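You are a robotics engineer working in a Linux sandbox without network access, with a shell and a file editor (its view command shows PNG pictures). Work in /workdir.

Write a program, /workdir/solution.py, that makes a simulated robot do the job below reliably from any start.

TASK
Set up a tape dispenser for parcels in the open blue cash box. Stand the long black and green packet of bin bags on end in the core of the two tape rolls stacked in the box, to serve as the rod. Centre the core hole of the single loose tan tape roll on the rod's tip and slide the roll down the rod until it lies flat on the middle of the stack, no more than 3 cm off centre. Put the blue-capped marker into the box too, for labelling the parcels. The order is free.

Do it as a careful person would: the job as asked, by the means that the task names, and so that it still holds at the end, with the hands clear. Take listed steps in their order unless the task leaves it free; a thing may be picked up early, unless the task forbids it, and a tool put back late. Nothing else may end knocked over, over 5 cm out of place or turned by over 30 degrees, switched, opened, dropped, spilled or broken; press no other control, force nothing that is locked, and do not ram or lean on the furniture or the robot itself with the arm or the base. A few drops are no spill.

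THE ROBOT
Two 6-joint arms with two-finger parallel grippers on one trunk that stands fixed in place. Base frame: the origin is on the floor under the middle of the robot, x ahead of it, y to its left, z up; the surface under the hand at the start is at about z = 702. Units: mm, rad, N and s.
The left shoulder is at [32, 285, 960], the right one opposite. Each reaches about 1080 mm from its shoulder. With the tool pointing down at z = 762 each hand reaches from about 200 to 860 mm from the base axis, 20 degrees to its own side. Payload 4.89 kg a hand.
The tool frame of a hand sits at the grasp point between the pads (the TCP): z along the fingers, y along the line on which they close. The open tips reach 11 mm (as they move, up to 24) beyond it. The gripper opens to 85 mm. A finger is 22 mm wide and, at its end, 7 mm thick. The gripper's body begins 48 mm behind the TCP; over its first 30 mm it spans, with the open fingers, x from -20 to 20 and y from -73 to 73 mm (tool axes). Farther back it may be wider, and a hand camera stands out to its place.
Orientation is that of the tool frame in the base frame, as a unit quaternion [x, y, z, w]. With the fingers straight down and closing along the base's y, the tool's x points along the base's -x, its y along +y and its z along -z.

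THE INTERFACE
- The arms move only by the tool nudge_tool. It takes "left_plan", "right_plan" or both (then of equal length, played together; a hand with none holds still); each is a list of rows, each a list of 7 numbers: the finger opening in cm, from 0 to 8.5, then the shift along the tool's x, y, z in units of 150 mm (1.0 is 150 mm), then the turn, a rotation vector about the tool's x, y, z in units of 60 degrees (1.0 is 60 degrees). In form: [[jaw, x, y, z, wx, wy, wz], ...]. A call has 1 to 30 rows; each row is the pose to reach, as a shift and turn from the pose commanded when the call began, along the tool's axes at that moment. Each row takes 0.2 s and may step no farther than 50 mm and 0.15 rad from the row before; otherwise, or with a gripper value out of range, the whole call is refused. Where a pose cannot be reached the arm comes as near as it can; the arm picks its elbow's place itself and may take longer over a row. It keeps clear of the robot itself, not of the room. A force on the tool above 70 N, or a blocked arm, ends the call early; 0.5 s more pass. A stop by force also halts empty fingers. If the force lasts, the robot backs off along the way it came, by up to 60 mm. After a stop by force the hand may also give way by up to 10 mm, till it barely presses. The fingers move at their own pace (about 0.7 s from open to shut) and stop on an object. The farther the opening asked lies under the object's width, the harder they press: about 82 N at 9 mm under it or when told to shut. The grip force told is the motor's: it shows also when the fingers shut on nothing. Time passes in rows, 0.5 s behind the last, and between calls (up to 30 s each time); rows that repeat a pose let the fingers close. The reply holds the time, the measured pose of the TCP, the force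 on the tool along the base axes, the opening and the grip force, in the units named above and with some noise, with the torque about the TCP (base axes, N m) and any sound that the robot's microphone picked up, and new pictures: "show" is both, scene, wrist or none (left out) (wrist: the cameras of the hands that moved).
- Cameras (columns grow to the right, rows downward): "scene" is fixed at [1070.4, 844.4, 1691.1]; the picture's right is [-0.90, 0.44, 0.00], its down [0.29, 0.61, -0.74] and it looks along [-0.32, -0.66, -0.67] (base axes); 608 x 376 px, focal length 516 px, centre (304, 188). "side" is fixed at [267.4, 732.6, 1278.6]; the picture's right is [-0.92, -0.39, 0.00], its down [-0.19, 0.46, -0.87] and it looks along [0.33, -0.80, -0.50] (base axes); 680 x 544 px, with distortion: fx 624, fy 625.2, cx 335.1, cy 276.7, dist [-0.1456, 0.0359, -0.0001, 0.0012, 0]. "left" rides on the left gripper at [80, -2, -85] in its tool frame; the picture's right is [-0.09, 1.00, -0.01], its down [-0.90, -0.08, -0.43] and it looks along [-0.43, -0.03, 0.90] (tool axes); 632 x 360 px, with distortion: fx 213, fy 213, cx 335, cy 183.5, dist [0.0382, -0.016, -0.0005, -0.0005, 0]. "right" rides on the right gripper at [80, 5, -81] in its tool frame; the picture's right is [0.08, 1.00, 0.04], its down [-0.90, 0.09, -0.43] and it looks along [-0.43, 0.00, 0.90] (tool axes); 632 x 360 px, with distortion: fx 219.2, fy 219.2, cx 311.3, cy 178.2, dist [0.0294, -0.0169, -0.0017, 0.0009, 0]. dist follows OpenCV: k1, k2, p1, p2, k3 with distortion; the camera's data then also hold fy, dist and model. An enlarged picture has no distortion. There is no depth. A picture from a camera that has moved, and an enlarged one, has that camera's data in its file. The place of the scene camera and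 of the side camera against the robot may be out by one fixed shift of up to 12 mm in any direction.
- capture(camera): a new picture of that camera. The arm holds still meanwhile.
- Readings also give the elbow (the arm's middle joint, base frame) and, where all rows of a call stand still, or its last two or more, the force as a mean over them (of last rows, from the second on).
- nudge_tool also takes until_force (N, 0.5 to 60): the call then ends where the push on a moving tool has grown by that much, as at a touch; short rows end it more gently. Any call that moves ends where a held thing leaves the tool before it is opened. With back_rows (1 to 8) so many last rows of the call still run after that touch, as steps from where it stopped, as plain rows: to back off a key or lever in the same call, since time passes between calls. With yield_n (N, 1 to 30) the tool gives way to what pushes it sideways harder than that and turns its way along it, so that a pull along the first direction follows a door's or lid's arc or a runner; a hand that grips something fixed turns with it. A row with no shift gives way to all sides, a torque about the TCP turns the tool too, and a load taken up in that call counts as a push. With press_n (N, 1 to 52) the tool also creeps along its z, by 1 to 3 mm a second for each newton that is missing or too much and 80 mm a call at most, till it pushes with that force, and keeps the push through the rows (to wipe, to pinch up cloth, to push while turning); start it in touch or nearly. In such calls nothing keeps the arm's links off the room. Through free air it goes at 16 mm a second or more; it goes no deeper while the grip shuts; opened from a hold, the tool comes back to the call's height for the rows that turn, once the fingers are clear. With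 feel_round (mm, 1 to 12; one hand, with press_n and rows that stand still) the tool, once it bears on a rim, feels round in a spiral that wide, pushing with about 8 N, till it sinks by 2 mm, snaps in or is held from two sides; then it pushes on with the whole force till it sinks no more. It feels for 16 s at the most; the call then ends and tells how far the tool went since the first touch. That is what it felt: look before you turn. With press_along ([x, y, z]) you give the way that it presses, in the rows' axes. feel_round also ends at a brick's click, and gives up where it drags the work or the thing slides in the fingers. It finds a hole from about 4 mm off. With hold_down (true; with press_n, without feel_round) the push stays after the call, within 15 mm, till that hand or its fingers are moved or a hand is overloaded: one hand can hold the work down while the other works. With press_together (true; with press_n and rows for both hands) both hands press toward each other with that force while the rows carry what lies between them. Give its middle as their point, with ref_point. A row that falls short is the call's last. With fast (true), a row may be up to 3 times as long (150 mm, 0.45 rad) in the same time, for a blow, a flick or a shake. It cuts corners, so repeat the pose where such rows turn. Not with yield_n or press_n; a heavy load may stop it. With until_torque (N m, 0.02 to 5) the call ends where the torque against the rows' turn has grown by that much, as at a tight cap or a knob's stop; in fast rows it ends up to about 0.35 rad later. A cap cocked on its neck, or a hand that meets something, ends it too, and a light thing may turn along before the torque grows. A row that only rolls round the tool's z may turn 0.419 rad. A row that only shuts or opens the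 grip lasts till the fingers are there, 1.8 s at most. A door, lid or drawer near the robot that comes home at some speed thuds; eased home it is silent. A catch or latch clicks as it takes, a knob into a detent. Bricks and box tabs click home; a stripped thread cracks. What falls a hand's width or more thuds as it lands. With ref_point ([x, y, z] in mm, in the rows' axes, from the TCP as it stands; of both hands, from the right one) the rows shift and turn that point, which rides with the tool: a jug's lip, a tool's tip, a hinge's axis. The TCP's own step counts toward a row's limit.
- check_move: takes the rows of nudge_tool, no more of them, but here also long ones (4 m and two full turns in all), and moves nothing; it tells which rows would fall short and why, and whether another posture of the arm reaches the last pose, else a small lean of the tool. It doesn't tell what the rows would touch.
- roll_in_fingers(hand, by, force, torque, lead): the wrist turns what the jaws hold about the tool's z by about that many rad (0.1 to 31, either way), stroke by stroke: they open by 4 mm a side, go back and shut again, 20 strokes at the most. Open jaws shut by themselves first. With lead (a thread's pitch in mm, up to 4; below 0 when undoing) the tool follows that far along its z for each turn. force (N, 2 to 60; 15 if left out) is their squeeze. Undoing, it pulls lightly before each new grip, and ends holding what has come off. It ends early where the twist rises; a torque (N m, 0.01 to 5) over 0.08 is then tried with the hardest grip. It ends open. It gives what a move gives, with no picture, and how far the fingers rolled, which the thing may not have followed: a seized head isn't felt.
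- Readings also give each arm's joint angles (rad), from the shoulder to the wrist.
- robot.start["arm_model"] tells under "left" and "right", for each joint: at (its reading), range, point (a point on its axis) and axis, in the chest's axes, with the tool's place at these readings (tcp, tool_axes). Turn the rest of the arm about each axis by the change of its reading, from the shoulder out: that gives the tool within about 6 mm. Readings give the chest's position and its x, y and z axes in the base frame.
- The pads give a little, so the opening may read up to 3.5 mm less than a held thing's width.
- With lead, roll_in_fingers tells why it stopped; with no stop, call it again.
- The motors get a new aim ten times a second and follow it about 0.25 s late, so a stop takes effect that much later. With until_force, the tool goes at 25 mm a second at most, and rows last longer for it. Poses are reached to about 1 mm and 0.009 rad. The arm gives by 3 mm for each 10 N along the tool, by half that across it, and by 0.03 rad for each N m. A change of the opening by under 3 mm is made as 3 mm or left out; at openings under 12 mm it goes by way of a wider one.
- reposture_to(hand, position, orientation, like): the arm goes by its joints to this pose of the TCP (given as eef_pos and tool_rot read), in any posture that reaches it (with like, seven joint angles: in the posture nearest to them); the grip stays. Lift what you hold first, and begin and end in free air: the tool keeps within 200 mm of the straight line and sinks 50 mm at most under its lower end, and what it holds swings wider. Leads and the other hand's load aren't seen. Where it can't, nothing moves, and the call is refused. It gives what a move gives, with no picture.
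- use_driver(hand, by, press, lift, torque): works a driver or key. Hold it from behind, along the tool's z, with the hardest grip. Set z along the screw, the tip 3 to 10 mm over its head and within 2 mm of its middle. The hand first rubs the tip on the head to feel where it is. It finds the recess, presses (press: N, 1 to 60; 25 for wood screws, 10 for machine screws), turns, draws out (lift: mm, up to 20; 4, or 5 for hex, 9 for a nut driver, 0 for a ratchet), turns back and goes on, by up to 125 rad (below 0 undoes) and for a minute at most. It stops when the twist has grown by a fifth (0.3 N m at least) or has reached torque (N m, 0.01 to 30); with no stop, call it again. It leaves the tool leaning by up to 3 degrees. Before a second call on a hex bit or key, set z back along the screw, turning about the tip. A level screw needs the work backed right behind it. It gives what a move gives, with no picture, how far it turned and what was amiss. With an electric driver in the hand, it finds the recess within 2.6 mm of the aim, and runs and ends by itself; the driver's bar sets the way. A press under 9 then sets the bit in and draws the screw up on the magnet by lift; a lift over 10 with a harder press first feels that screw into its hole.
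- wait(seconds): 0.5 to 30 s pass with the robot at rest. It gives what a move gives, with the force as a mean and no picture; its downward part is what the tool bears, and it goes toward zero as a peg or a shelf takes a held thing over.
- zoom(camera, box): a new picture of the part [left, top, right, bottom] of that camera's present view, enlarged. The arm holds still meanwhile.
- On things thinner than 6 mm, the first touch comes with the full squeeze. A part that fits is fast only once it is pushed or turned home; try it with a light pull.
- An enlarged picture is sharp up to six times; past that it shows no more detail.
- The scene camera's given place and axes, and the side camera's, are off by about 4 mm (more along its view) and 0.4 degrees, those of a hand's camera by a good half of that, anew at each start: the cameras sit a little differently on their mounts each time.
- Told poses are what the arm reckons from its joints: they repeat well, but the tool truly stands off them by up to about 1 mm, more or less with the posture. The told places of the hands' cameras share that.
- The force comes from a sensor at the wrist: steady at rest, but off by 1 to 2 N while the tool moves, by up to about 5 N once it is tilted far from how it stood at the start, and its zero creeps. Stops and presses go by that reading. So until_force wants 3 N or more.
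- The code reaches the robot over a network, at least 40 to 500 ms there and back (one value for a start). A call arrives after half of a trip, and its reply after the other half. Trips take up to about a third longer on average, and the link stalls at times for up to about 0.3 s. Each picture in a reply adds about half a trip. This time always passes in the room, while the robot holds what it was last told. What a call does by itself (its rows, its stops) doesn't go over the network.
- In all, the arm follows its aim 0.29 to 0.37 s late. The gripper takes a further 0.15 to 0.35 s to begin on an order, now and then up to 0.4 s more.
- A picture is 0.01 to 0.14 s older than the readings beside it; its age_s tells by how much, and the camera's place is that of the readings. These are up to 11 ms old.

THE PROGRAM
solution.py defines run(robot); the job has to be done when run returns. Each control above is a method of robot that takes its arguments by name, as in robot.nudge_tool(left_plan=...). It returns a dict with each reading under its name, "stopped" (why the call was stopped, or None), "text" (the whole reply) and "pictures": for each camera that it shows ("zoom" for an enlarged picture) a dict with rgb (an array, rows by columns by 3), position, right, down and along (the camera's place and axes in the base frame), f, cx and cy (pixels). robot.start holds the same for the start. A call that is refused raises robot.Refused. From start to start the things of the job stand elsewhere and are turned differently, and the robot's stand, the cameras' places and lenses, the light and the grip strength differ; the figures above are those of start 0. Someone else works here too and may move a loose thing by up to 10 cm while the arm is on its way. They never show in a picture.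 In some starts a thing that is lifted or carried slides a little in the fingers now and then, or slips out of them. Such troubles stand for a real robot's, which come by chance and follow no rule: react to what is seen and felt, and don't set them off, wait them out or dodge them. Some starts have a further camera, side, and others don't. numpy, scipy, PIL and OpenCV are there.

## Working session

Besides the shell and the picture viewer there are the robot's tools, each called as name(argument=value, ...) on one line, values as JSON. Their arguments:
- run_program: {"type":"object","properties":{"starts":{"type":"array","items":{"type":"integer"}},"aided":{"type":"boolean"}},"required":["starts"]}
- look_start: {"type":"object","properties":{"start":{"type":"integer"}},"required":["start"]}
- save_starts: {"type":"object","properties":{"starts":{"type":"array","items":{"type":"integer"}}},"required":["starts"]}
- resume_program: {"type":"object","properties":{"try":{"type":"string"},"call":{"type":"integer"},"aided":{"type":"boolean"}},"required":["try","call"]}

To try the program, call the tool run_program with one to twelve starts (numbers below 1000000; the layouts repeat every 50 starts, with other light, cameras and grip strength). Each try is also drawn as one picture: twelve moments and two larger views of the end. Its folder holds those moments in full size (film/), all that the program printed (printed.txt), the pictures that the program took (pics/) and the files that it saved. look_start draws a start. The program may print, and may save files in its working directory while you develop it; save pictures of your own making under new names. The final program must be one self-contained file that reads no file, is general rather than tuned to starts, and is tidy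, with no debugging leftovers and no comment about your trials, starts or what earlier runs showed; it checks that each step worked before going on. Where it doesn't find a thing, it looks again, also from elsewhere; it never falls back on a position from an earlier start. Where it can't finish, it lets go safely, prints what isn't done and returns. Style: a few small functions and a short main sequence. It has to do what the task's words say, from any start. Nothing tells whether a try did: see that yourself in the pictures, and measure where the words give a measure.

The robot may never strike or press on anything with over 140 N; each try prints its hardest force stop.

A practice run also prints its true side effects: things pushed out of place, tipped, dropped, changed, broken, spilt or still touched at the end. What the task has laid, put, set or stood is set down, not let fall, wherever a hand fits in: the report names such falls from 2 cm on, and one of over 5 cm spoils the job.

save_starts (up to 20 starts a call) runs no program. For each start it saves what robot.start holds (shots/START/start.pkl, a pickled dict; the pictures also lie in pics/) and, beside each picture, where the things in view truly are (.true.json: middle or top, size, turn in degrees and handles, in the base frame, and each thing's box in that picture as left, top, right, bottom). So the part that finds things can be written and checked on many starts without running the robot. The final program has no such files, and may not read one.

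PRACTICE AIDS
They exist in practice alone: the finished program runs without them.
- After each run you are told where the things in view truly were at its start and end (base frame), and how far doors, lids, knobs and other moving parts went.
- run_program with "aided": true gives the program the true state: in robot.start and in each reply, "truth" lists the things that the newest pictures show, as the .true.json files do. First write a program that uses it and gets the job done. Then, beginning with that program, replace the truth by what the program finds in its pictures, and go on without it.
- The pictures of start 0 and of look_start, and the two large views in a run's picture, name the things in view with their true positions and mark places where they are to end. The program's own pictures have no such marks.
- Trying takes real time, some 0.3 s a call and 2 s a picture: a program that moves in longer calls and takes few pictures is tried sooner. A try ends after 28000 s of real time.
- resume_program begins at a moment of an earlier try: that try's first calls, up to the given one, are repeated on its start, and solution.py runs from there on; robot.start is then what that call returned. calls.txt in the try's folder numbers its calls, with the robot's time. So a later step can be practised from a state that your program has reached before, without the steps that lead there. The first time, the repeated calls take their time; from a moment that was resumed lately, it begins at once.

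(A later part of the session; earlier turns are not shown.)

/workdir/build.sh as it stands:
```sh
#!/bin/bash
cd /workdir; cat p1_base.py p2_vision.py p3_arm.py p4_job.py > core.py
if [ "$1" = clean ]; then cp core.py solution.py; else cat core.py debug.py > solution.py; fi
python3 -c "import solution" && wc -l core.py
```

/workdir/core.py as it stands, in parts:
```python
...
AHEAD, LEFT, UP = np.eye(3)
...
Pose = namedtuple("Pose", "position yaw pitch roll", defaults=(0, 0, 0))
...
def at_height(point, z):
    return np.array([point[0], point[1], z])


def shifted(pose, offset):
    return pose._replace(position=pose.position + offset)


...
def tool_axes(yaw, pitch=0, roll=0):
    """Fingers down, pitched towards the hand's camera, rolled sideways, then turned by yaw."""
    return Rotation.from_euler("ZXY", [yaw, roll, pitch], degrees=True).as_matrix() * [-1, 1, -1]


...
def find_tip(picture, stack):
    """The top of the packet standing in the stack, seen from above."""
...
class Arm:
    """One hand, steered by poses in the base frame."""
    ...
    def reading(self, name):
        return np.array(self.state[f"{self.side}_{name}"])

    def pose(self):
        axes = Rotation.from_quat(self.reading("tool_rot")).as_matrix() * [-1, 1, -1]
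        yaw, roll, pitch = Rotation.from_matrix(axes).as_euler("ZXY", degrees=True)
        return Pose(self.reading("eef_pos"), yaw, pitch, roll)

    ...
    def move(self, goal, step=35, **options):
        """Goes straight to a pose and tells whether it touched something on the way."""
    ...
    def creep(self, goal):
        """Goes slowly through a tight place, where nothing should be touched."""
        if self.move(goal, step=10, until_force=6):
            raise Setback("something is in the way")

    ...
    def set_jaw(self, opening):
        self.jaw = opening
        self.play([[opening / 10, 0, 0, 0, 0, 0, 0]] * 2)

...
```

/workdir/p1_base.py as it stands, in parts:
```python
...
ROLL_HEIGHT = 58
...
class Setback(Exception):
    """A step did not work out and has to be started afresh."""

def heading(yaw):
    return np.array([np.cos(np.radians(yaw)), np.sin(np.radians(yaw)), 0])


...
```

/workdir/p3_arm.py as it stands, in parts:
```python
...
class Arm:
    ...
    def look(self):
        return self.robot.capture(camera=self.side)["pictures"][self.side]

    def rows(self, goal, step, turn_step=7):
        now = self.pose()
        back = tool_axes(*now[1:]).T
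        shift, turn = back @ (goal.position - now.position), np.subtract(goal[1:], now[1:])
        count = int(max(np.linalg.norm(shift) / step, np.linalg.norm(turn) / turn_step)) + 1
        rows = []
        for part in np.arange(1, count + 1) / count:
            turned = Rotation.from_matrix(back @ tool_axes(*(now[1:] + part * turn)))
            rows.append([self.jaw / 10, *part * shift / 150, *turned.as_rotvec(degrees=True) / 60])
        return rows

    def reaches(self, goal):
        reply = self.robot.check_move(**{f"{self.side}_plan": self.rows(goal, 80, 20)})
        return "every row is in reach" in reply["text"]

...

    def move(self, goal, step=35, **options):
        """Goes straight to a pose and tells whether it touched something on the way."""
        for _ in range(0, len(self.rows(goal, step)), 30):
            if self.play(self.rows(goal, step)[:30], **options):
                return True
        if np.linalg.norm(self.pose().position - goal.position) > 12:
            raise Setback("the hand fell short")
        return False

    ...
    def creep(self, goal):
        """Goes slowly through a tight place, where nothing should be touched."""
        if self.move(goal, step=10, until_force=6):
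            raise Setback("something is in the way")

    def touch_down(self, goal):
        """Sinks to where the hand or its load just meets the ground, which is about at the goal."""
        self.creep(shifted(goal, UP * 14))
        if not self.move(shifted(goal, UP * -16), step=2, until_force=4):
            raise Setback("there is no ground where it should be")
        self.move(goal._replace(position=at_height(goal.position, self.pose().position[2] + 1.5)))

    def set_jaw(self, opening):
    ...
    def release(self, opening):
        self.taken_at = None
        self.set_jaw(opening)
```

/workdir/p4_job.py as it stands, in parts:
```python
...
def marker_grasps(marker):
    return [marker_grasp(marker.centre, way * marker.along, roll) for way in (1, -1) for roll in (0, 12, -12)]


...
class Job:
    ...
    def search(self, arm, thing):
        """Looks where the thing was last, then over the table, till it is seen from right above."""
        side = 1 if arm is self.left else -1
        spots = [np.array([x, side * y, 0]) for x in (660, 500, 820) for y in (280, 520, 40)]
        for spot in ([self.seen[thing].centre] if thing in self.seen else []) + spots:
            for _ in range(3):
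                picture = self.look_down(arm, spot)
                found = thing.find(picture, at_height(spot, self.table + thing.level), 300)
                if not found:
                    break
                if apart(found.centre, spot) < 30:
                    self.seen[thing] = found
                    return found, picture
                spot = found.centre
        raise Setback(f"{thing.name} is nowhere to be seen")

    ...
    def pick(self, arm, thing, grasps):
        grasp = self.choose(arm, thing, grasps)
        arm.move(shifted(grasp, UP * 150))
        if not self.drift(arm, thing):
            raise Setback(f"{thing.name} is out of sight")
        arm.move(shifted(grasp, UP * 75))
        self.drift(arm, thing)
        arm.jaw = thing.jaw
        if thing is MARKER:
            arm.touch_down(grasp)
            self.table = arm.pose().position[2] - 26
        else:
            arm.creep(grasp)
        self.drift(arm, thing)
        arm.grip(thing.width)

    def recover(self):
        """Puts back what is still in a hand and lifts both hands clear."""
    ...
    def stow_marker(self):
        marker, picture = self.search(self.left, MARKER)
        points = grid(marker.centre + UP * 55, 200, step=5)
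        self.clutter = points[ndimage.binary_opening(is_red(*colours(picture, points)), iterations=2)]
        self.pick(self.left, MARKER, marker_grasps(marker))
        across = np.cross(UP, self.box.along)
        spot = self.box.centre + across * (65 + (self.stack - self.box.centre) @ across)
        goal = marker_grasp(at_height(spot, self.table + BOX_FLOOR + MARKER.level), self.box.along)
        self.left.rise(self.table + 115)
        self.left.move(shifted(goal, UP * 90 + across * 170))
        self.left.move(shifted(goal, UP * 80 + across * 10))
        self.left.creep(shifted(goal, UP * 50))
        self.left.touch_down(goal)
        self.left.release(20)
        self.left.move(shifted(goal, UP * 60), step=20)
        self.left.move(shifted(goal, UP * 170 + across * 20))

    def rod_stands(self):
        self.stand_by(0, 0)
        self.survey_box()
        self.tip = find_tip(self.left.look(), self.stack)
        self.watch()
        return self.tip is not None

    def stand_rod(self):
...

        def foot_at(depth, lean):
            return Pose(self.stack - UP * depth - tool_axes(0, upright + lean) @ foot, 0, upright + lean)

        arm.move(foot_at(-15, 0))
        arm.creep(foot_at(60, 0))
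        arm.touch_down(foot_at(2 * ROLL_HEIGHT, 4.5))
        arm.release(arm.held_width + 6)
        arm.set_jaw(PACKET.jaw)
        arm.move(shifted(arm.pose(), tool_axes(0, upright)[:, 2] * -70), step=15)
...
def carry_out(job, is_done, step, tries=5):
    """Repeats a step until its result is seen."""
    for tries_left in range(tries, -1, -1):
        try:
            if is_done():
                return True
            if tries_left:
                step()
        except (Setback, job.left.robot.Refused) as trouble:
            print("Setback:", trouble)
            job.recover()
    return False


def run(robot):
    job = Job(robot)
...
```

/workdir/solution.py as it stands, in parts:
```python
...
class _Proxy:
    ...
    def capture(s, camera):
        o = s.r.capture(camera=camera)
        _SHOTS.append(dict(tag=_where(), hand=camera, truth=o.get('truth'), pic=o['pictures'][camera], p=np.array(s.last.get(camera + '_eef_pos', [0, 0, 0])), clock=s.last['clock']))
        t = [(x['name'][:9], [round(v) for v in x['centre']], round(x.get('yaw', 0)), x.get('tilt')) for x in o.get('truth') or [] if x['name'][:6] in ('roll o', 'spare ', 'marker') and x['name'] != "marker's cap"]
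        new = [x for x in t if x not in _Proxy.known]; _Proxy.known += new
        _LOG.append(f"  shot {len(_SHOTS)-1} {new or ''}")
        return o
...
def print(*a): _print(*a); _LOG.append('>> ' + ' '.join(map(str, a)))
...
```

View /workdir/runs/008_start3/film.png

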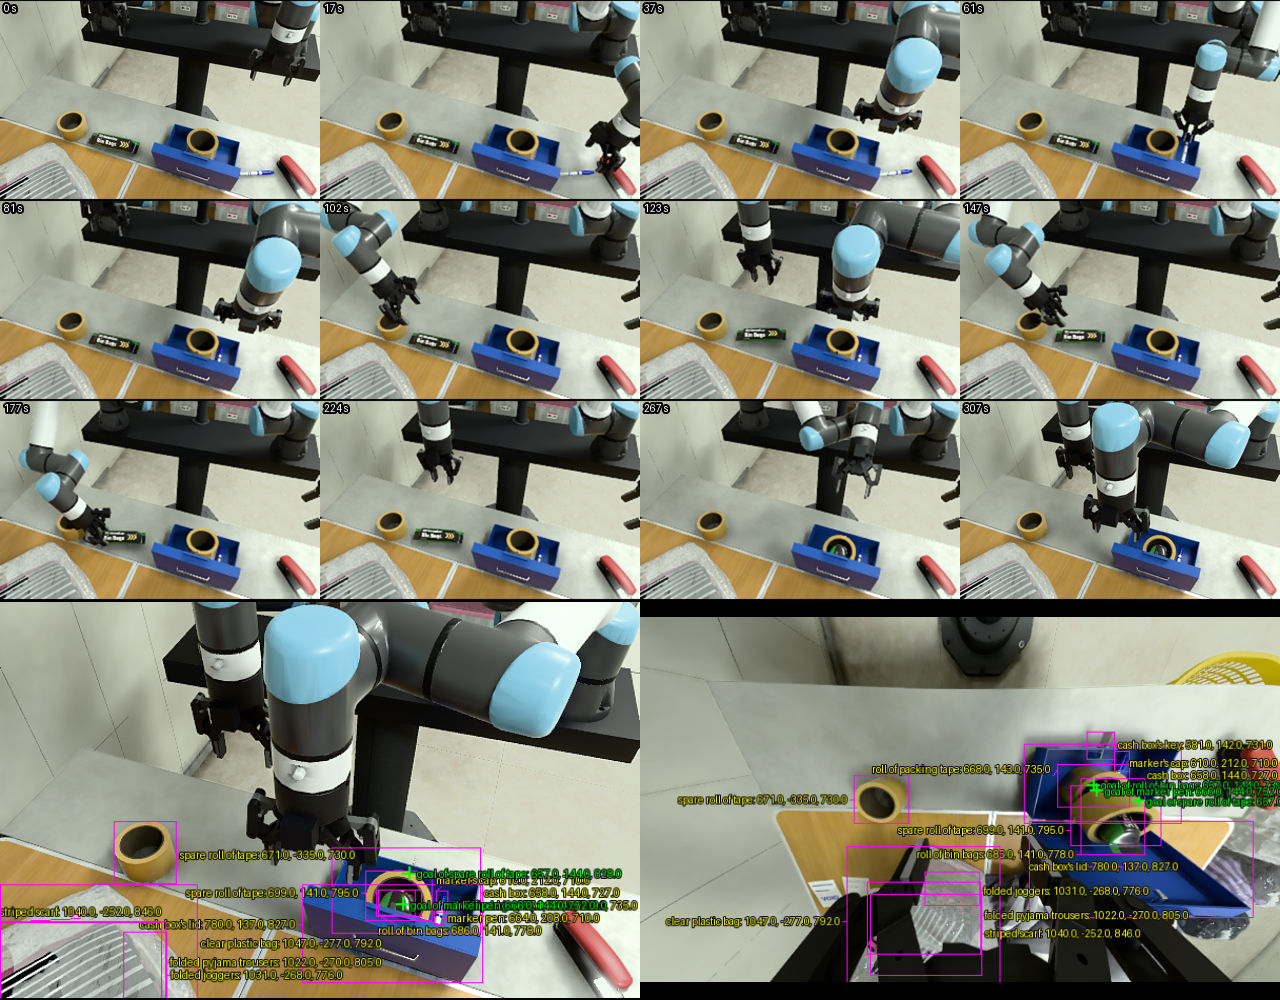

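```bash
cd /workdir
grep -n -E '24[4-9]\.|25[0-9]\.' runs/008_start3/calls.txt | cut -c1-100
cat > exp1.py <<'EOF'

XF, LEAN, BACK = %s
def run(robot):
    R = Arm(robot, "right"); R.jaw = 41
    def tr(tag):
        o = robot.capture(camera="left"); T = {t['name']: t for t in o['truth'] if t['centre'][1] > 50}
        p, a, b = T['roll of bin bags'], T['spare roll of tape'], T['roll of packing tape']
        print(tag, 'pk', np.subtract(p['centre'], [666, 144, 0]), p['tilt'], p['yaw'], 'top', np.subtract(a['centre'], [666, 144, 790]), 'low', np.subtract(b['centre'], [666, 144, 732]), R.reading('contact_force'))
        return p
    p = tr('start'); st = np.array([666, 144, 819.])
    foot = (np.array(p['centre']) - UP * p['size'][0] / 2 - R.pose().position) @ tool_axes(0, -62); print(p['size'])
    def at(x, d, lean): return Pose(st + AHEAD * x - UP * d - tool_axes(0, lean - 62) @ foot, 0, lean - 62)
    R.move(at(0, -15, 0)); R.creep(at(0, 60, 0)); R.creep(at(XF, 102, LEAN)); tr('deep')
    R.move(at(XF, 132, LEAN), step=2, until_force=4); tr('touch')
    g = at(XF, 116, LEAN); print(R.pose().position - g.position)
    R.move(g._replace(position=at_height(g.position, R.pose().position[2] + BACK))); tr('eased')
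    R.set_jaw(53.6); tr('open1'); R.set_jaw(72); tr('open2')
    R.move(shifted(R.pose(), tool_axes(0, -62)[:, 2] * -70), step=15); tr('back')
    robot.wait(seconds=20); tr('late')
EOF
mk(){ cat core.py > solution.py; python3 -c "print(open('exp1.py').read().replace('%s','$1',1))" >> solution.py; }; mk "0,4.5,1.5"
```

```text
171:171 244.7 s nudge_tool
172:172 247.2 s nudge_tool
173:173 247.4 s capture
174:174 248.6 s nudge_tool
175:175 252.5 s nudge_tool
176:176 255.2 s nudge_tool
177:177 258.5 s nudge_tool
178:178 259.6 s nudge_tool
```

```bash
cd /workdir && tail -22 solution.py | head -5 && ls runs | tail -3
```

```text
    elif not carry_out(job, job.roll_is_on, job.thread_roll):
        print("Not done: the roll does not lie on the stack.")

XF, LEAN, BACK = 0,4.5,1.5
def run(robot):
008_start6
008_start7
008_start8
```

resume_program(try="runs/008_start3", call=172, aided=true)

```text
start 3: the program ran to its end; ended at 288 s after 17 calls; force stops 0; side effects: none; picture: runs/009_start3/film.png
truly, at the start (base frame, mm): roll of bin bags middle [695.0, -159.0, 726.0], turned 92.0 degrees; cash box middle [658.0, 144.0, 727.0], turned -94.0 degrees; spare roll of tape middle [671.0, -335.0, 730.0], turned -20.0 degrees; spare roll of tape middle [666.0, 144.0, 790.0], turned 86.0 degrees; marker pen middle [668.0, 322.0, 707.0], turned 19.0 degrees; cash box's key middle [581.0, 142.0, 731.0], turned to -0.0 degrees (shut 0.0, open 90.0); marker's cap middle [650.0, 372.0, 707.0], turned 19.0 degrees; stapler arm middle [653.0, 453.0, 743.0], turned to -0.0 degrees (shut 0.0, open 9.0); roll of packing tape middle [666.0, 144.0, 732.0], turned 86.0 degrees; stapler middle [654.0, 454.0, 717.0], turned -148.0 degrees; cash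 box's lid middle [780.0, 137.0, 827.0], turned to 105.0 degrees (shut 0.0, open 105.0)
truly, at the end (base frame, mm): roll of bin bags middle [686.0, 142.0, 778.0], turned 178.0 degrees; cash box middle [658.0, 144.0, 727.0], turned -94.0 degrees; spare roll of tape middle [671.0, -335.0, 730.0], turned -20.0 degrees; spare roll of tape middle [699.0, 142.0, 795.0], turned 87.0 degrees; marker pen middle [664.0, 208.0, 710.0], turned 85.0 degrees; cash box's key middle [581.0, 142.0, 731.0], turned to -0.0 degrees (shut 0.0, open 90.0); roll of packing tape middle [668.0, 143.0, 735.0], turned 87.0 degrees; cash box's lid middle [780.0, 137.0, 827.0], turned to 105.0 degrees (shut 0.0, open 105.0); marker's cap middle [610.0, 212.0, 710.0], turned 85.0 degrees; stapler arm middle [653.0, 453.0, 743.0], turned to -0.0 degrees (shut 0.0, open 9.0); stapler middle [654.0, 454.0, 717.0], turned -148.0 degrees
truly, parts that move: cash box's key turns from 0 (shut) to 90 (open) degrees: -0 at the start, -0 to -0 on the way, -0 at the end; stapler arm turns from 0 (shut) to 9 (open) degrees: -0 at the start, -0 to -0 on the way, -0 at the end; cash box's lid turns from 0 (shut) to 105 (open) degrees: 105 at the start, 105 to 105 on the way, 105 at the end
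start pk [ -1.  -1. 940.] 90 113.0 top [0. 0. 0.] low [0. 0. 0.] [ 1.7 -0.8 -5.1]
[180.0, 48.0, 50.0]
deep pk [  7.  -1. 807.] 85 177.0 top [0. 0. 0.] low [0. 0. 0.] [ 1.9 -0.8 -5. ]
touch pk [  7.   0. 793.] 85 178.0 top [0. 0. 0.] low [0. 0. 0.] [ 1.8 -0.8 -3. ]
[-0.32399036  0.3         0.8948593 ]
eased pk [  7.   0. 795.] 85 177.0 top [0. 0. 0.] low [0. 0. 0.] [ 1.6 -1.  -5.7]
open1 pk [ 21.  -2. 778.] 54 178.0 top [33. -2.  5.] low [ 2. -1.  3.] [ 1.7 -1.1 -2.8]
open2 pk [ 20.  -2. 778.] 54 178.0 top [33. -2.  5.] low [ 2. -1.  3.] [ 1.7 -0.7 -3.4]
back pk [ 20.  -2. 778.] 54 178.0 top [33. -2.  5.] low [ 2. -1.  3.] [ 1.8 -0.3 -3. ]
late pk [ 20.  -2. 778.] 54 178.0 top [33. -2.  5.] low [ 2. -1.  3.] [ 1.8 -0.3 -3. ]
```

```bash
cd /workdir && cat > mk1.sh <<'EOF'
#!/bin/bash
cd /workdir; cat core.py > solution.py; python3 -c "print(open('exp1.py').read().replace('%s','$1',1))" >> solution.py
EOF
chmod +x mk1.sh
cat > exp1.py <<'EOF'

TRIALS = %s
def run(robot):
    R = Arm(robot, "right"); R.jaw = 41
    def tr(tag):
        o = robot.capture(camera="left"); T = {t['name']: t for t in o['truth'] if t['centre'][1] > 50}
        p, a, b = T['roll of bin bags'], T['spare roll of tape'], T['roll of packing tape']
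        f = lambda v: ','.join('%.0f' % x for x in v)
        if tag: print(tag, 'pk', f(np.subtract(p['centre'], [666, 144, 793])), p['tilt'], 'top', f(np.subtract(a['centre'], [666, 144, 790])[:2]), 'low', f(np.subtract(b['centre'], [666, 144, 732])[:2]), end=' | ')
        return p, a
    p, a = tr(''); st = np.array([666, 144, 819.])
    foot = (np.array(p['centre']) - UP * p['size'][0] / 2 - R.pose().position) @ tool_axes(0, -62)
    def at(x, d, lean): return Pose(st + AHEAD * x - UP * d - tool_axes(0, lean - 62) @ foot, 0, lean - 62)
    R.move(at(0, -15, 0)); R.creep(at(0, 60, 0))
    XF, LEAN, BACK = TRIALS
    R.creep(at(XF, 102, LEAN)); tr('deep')
    R.move(at(XF, 132, LEAN), step=2, until_force=4)
    g = at(XF, 116, LEAN)
    if BACK: R.move(g._replace(position=at_height(g.position, R.pose().position[2] + BACK)))
    tr('down')
    R.set_jaw(51); tr('open1'); R.set_jaw(55); tr('open2'); R.set_jaw(72)
    R.move(shifted(R.pose(), tool_axes(0, -62)[:, 2] * -70), step=15); tr('back')
    robot.wait(seconds=30); tr('late')
EOF
./mk1.sh "(7,3,0)"
```

```text
(no output)
```

resume_program(try="runs/008_start3", call=172, aided=true)

```text
start 3: the program ran to its end; ended at 298 s after 16 calls; force stops 0; side effects: none; picture: runs/010_start3/film.png
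truly, at the start (base frame, mm): roll of bin bags middle [695.0, -159.0, 726.0], turned 92.0 degrees; cash box middle [658.0, 144.0, 727.0], turned -94.0 degrees; spare roll of tape middle [671.0, -335.0, 730.0], turned -20.0 degrees; spare roll of tape middle [666.0, 144.0, 790.0], turned 86.0 degrees; marker pen middle [668.0, 322.0, 707.0], turned 19.0 degrees; cash box's key middle [581.0, 142.0, 731.0], turned to -0.0 degrees (shut 0.0, open 90.0); marker's cap middle [650.0, 372.0, 707.0], turned 19.0 degrees; stapler arm middle [653.0, 453.0, 743.0], turned to -0.0 degrees (shut 0.0, open 9.0); roll of packing tape middle [666.0, 144.0, 732.0], turned 86.0 degrees; stapler middle [654.0, 454.0, 717.0], turned -148.0 degrees; cash box's lid middle [780.0, 137.0, 827.0], turned to 105.0 degrees (shut 0.0, open 105.0)
truly, at the end (base frame, mm): roll of bin bags middle [678.0, 144.0, 793.0], turned 178.0 degrees; cash box middle [658.0, 144.0, 727.0], turned -94.0 degrees; spare roll of tape middle [671.0, -335.0, 730.0], turned -20.0 degrees; spare roll of tape middle [669.0, 144.0, 790.0], turned 86.0 degrees; marker pen middle [664.0, 208.0, 710.0], turned 85.0 degrees; cash box's key middle [581.0, 142.0, 731.0], turned to -0.0 degrees (shut 0.0, open 90.0); roll of packing tape middle [666.0, 144.0, 732.0], turned 86.0 degrees; cash box's lid middle [780.0, 137.0, 827.0], turned to 105.0 degrees (shut 0.0, open 105.0); marker's cap middle [610.0, 212.0, 710.0], turned 85.0 degrees; stapler arm middle [653.0, 453.0, 743.0], turned to -0.0 degrees (shut 0.0, open 9.0); stapler middle [654.0, 454.0, 717.0], turned -148.0 degrees
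truly, parts that move: cash box's key turns from 0 (shut) to 90 (open) degrees: -0 at the start, -0 to -0 on the way, -0 at the end; stapler arm turns from 0 (shut) to 9 (open) degrees: -0 at the start, -0 to -0 on the way, -0 at the end; cash box's lid turns from 0 (shut) to 105 (open) degrees: 105 at the start, 105 to 105 on the way, 105 at the end
deep pk 12,0,14 87 top 2,0 low 0,0 | down pk 12,0,1 87 top 3,0 low 0,0 | open1 pk 12,0,0 87 top 3,0 low 0,0 | open2 pk 12,0,0 87 top 3,0 low 0,0 | back pk 12,0,0 87 top 3,0 low 0,0 | late pk 12,0,0 87 top 3,0 low 0,0 |
```

```bash
cd /workdir; ./mk1.sh "(3,3,0)"
```

```text
(no output)
```

resume_program(try="runs/008_start3", call=172, aided=true)

```text
start 3: the program ran to its end; ended at 298 s after 16 calls; force stops 0; side effects: none; picture: runs/011_start3/film.png
truly, at the start (base frame, mm): roll of bin bags middle [695.0, -159.0, 726.0], turned 92.0 degrees; cash box middle [658.0, 144.0, 727.0], turned -94.0 degrees; spare roll of tape middle [671.0, -335.0, 730.0], turned -20.0 degrees; spare roll of tape middle [666.0, 144.0, 790.0], turned 86.0 degrees; marker pen middle [668.0, 322.0, 707.0], turned 19.0 degrees; cash box's key middle [581.0, 142.0, 731.0], turned to -0.0 degrees (shut 0.0, open 90.0); marker's cap middle [650.0, 372.0, 707.0], turned 19.0 degrees; stapler arm middle [653.0, 453.0, 743.0], turned to -0.0 degrees (shut 0.0, open 9.0); roll of packing tape middle [666.0, 144.0, 732.0], turned 86.0 degrees; stapler middle [654.0, 454.0, 717.0], turned -148.0 degrees; cash box's lid middle [780.0, 137.0, 827.0], turned to 105.0 degrees (shut 0.0, open 105.0)
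truly, at the end (base frame, mm): roll of bin bags middle [676.0, 143.0, 793.0], turned 178.0 degrees; cash box middle [658.0, 144.0, 727.0], turned -94.0 degrees; spare roll of tape middle [671.0, -335.0, 730.0], turned -20.0 degrees; spare roll of tape middle [667.0, 143.0, 790.0], turned 87.0 degrees; marker pen middle [664.0, 208.0, 710.0], turned 85.0 degrees; cash box's key middle [581.0, 142.0, 731.0], turned to -0.0 degrees (shut 0.0, open 90.0); roll of packing tape middle [666.0, 144.0, 732.0], turned 86.0 degrees; cash box's lid middle [780.0, 137.0, 827.0], turned to 105.0 degrees (shut 0.0, open 105.0); marker's cap middle [610.0, 212.0, 710.0], turned 85.0 degrees; stapler arm middle [653.0, 453.0, 743.0], turned to -0.0 degrees (shut 0.0, open 9.0); stapler middle [654.0, 454.0, 717.0], turned -148.0 degrees
truly, parts that move: cash box's key turns from 0 (shut) to 90 (open) degrees: -0 at the start, -0 to -0 on the way, -0 at the end; stapler arm turns from 0 (shut) to 9 (open) degrees: -0 at the start, -0 to -0 on the way, -0 at the end; cash box's lid turns from 0 (shut) to 105 (open) degrees: 105 at the start, 105 to 105 on the way, 105 at the end
deep pk 8,0,14 87 top 0,0 low 0,0 | down pk 8,-1,1 87 top 0,0 low 0,0 | open1 pk 10,-1,0 86 top 1,-1 low 0,0 | open2 pk 10,-1,0 86 top 1,-1 low 0,0 | back pk 10,-1,0 86 top 1,-1 low 0,0 | late pk 10,-1,0 86 top 1,-1 low 0,0 |
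```

```bash
cd /workdir && ./mk1.sh "(9,1.2,0)"
```

```text
(no output)
```

resume_program(try="runs/008_start3", call=172, aided=true)

```text
start 3: the program ran to its end; ended at 298 s after 16 calls; force stops 0; side effects: none; picture: runs/012_start3/film.png
truly, at the start (base frame, mm): roll of bin bags middle [695.0, -159.0, 726.0], turned 92.0 degrees; cash box middle [658.0, 144.0, 727.0], turned -94.0 degrees; spare roll of tape middle [671.0, -335.0, 730.0], turned -20.0 degrees; spare roll of tape middle [666.0, 144.0, 790.0], turned 86.0 degrees; marker pen middle [668.0, 322.0, 707.0], turned 19.0 degrees; cash box's key middle [581.0, 142.0, 731.0], turned to -0.0 degrees (shut 0.0, open 90.0); marker's cap middle [650.0, 372.0, 707.0], turned 19.0 degrees; stapler arm middle [653.0, 453.0, 743.0], turned to -0.0 degrees (shut 0.0, open 9.0); roll of packing tape middle [666.0, 144.0, 732.0], turned 86.0 degrees; stapler middle [654.0, 454.0, 717.0], turned -148.0 degrees; cash box's lid middle [780.0, 137.0, 827.0], turned to 105.0 degrees (shut 0.0, open 105.0)
truly, at the end (base frame, mm): roll of bin bags middle [650.0, 144.0, 778.0], turned -12.0 degrees; cash box middle [658.0, 144.0, 727.0], turned -94.0 degrees; spare roll of tape middle [671.0, -335.0, 730.0], turned -20.0 degrees; spare roll of tape middle [627.0, 150.0, 793.0], turned 82.0 degrees; marker pen middle [664.0, 208.0, 710.0], turned 85.0 degrees; cash box's key middle [581.0, 142.0, 731.0], turned to -0.0 degrees (shut 0.0, open 90.0); roll of packing tape middle [669.0, 141.0, 736.0], turned 86.0 degrees; cash box's lid middle [780.0, 137.0, 827.0], turned to 105.0 degrees (shut 0.0, open 105.0); marker's cap middle [610.0, 212.0, 710.0], turned 85.0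 degrees; stapler arm middle [653.0, 453.0, 743.0], turned to -0.0 degrees (shut 0.0, open 9.0); stapler middle [654.0, 454.0, 717.0], turned -148.0 degrees
truly, parts that move: cash box's key turns from 0 (shut) to 90 (open) degrees: -0 at the start, -0 to -0 on the way, -0 at the end; stapler arm turns from 0 (shut) to 9 (open) degrees: -0 at the start, -0 to -0 on the way, -0 at the end; cash box's lid turns from 0 (shut) to 105 (open) degrees: 105 at the start, 105 to 105 on the way, 105 at the end
deep pk 10,0,8 88 top 0,0 low 0,0 | down pk 11,0,0 88 top 1,0 low 0,0 | open1 pk -9,-1,-2 102 top -4,1 low 0,0 | open2 pk -6,-2,-5 109 top -6,-1 low 3,-3 | back pk -16,0,-15 123 top -39,6 low 3,-3 | late pk -16,0,-15 123 top -39,6 low 3,-3 |
```

```bash
cd /workdir
python3 - <<'EOF'
s=open('p3_arm.py').read()
s=s.replace('''    def rows(self, goal, step, turn_step=7):
''','''    def rows(self, goal, step, turn_step=8):
        """A straight way to the goal that starts and ends softly."""
''')
s=s.replace('''        count = int(max(np.linalg.norm(shift) / step, np.linalg.norm(turn) / turn_step)) + 1
        rows = []
        for part in np.arange(1, count + 1) / count:
''','''        steps = max(np.linalg.norm(shift) / step, 1.1 * np.linalg.norm(turn) / turn_step)
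        rows = []
        for part in np.sin(np.linspace(0, np.pi / 2, int(1.6 * steps) + 2)[1:]) ** 2:
''')
s=s.replace("self.rows(goal, 80, 20)","self.rows(goal, 100, 25)")
s=s.replace("def move(self, goal, step=35,","def move(self, goal, step=40,")
s=s.replace('''        self.creep(shifted(goal, UP * 14))
        if not self.move(shifted(goal, UP * -16), step=2, until_force=4):
            raise Setback("there is no ground where it should be")
        self.move(goal._replace(position=at_height(goal.position, self.pose().position[2] + 1.5)))
''','''        self.creep(shifted(goal, UP * 22))
        if not self.move(shifted(goal, UP * -18), step=2.2, until_force=4):
            raise Setback("there is no ground where it should be")
''')
s=s.replace("step=10, until_force=6","step=15, until_force=6")
open('p3_arm.py','w').write(s)
s=open('p1_base.py').read()
s=s.replace('''def heading(yaw):''','''class Missing(Exception):
    """A thing is not to be found anywhere."""


def heading(yaw):''')
open('p1_base.py','w').write(s)
s=open('p4_job.py').read()
s=s.replace('''            self.table = arm.pose().position[2] - 26
''','''            arm.move(shifted(arm.pose(), UP * 1.5))
''')
s=s.replace('''marker_grasps(marker))
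''','''marker_grasps(marker))
        self.table = self.left.taken_at.position[2] - 26
''')
s=s.replace('raise Setback(f"{thing.name} is nowhere','raise Missing(f"{thing.name} is nowhere')
s=s.replace('''        def foot_at(depth, lean):
            return Pose(self.stack - UP * depth - tool_axes(0, upright + lean) @ foot, 0, upright + lean)

        arm.move(foot_at(-15, 0))
        arm.creep(foot_at(60, 0))
        arm.touch_down(foot_at(2 * ROLL_HEIGHT, 4.5))
        arm.release(arm.held_width + 6)
''','''        def foot_at(offset, lean=0):
            return Pose(self.stack + offset - tool_axes(0, upright + lean) @ foot, 0, upright + lean)

        arm.move(foot_at(UP * 15))
        arm.creep(foot_at(UP * -60))
        arm.touch_down(foot_at(AHEAD * 6 - UP * 2 * ROLL_HEIGHT, lean=4))
        arm.release(arm.held_width + 3.5)
        arm.set_jaw(arm.held_width + 8)
''')
s=s.replace("tries=5","tries=16").replace('''            job.recover()
    return False''','''            job.recover()
        except Missing as trouble:
            print("Giving up:", trouble)
            break
    return False''')
s=s.replace('''        self.tip = find_tip(self.left.look(), self.stack)
''','')
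open('p4_job.py','w').write(s)
EOF
./build.sh
```

```text
604 core.py
```

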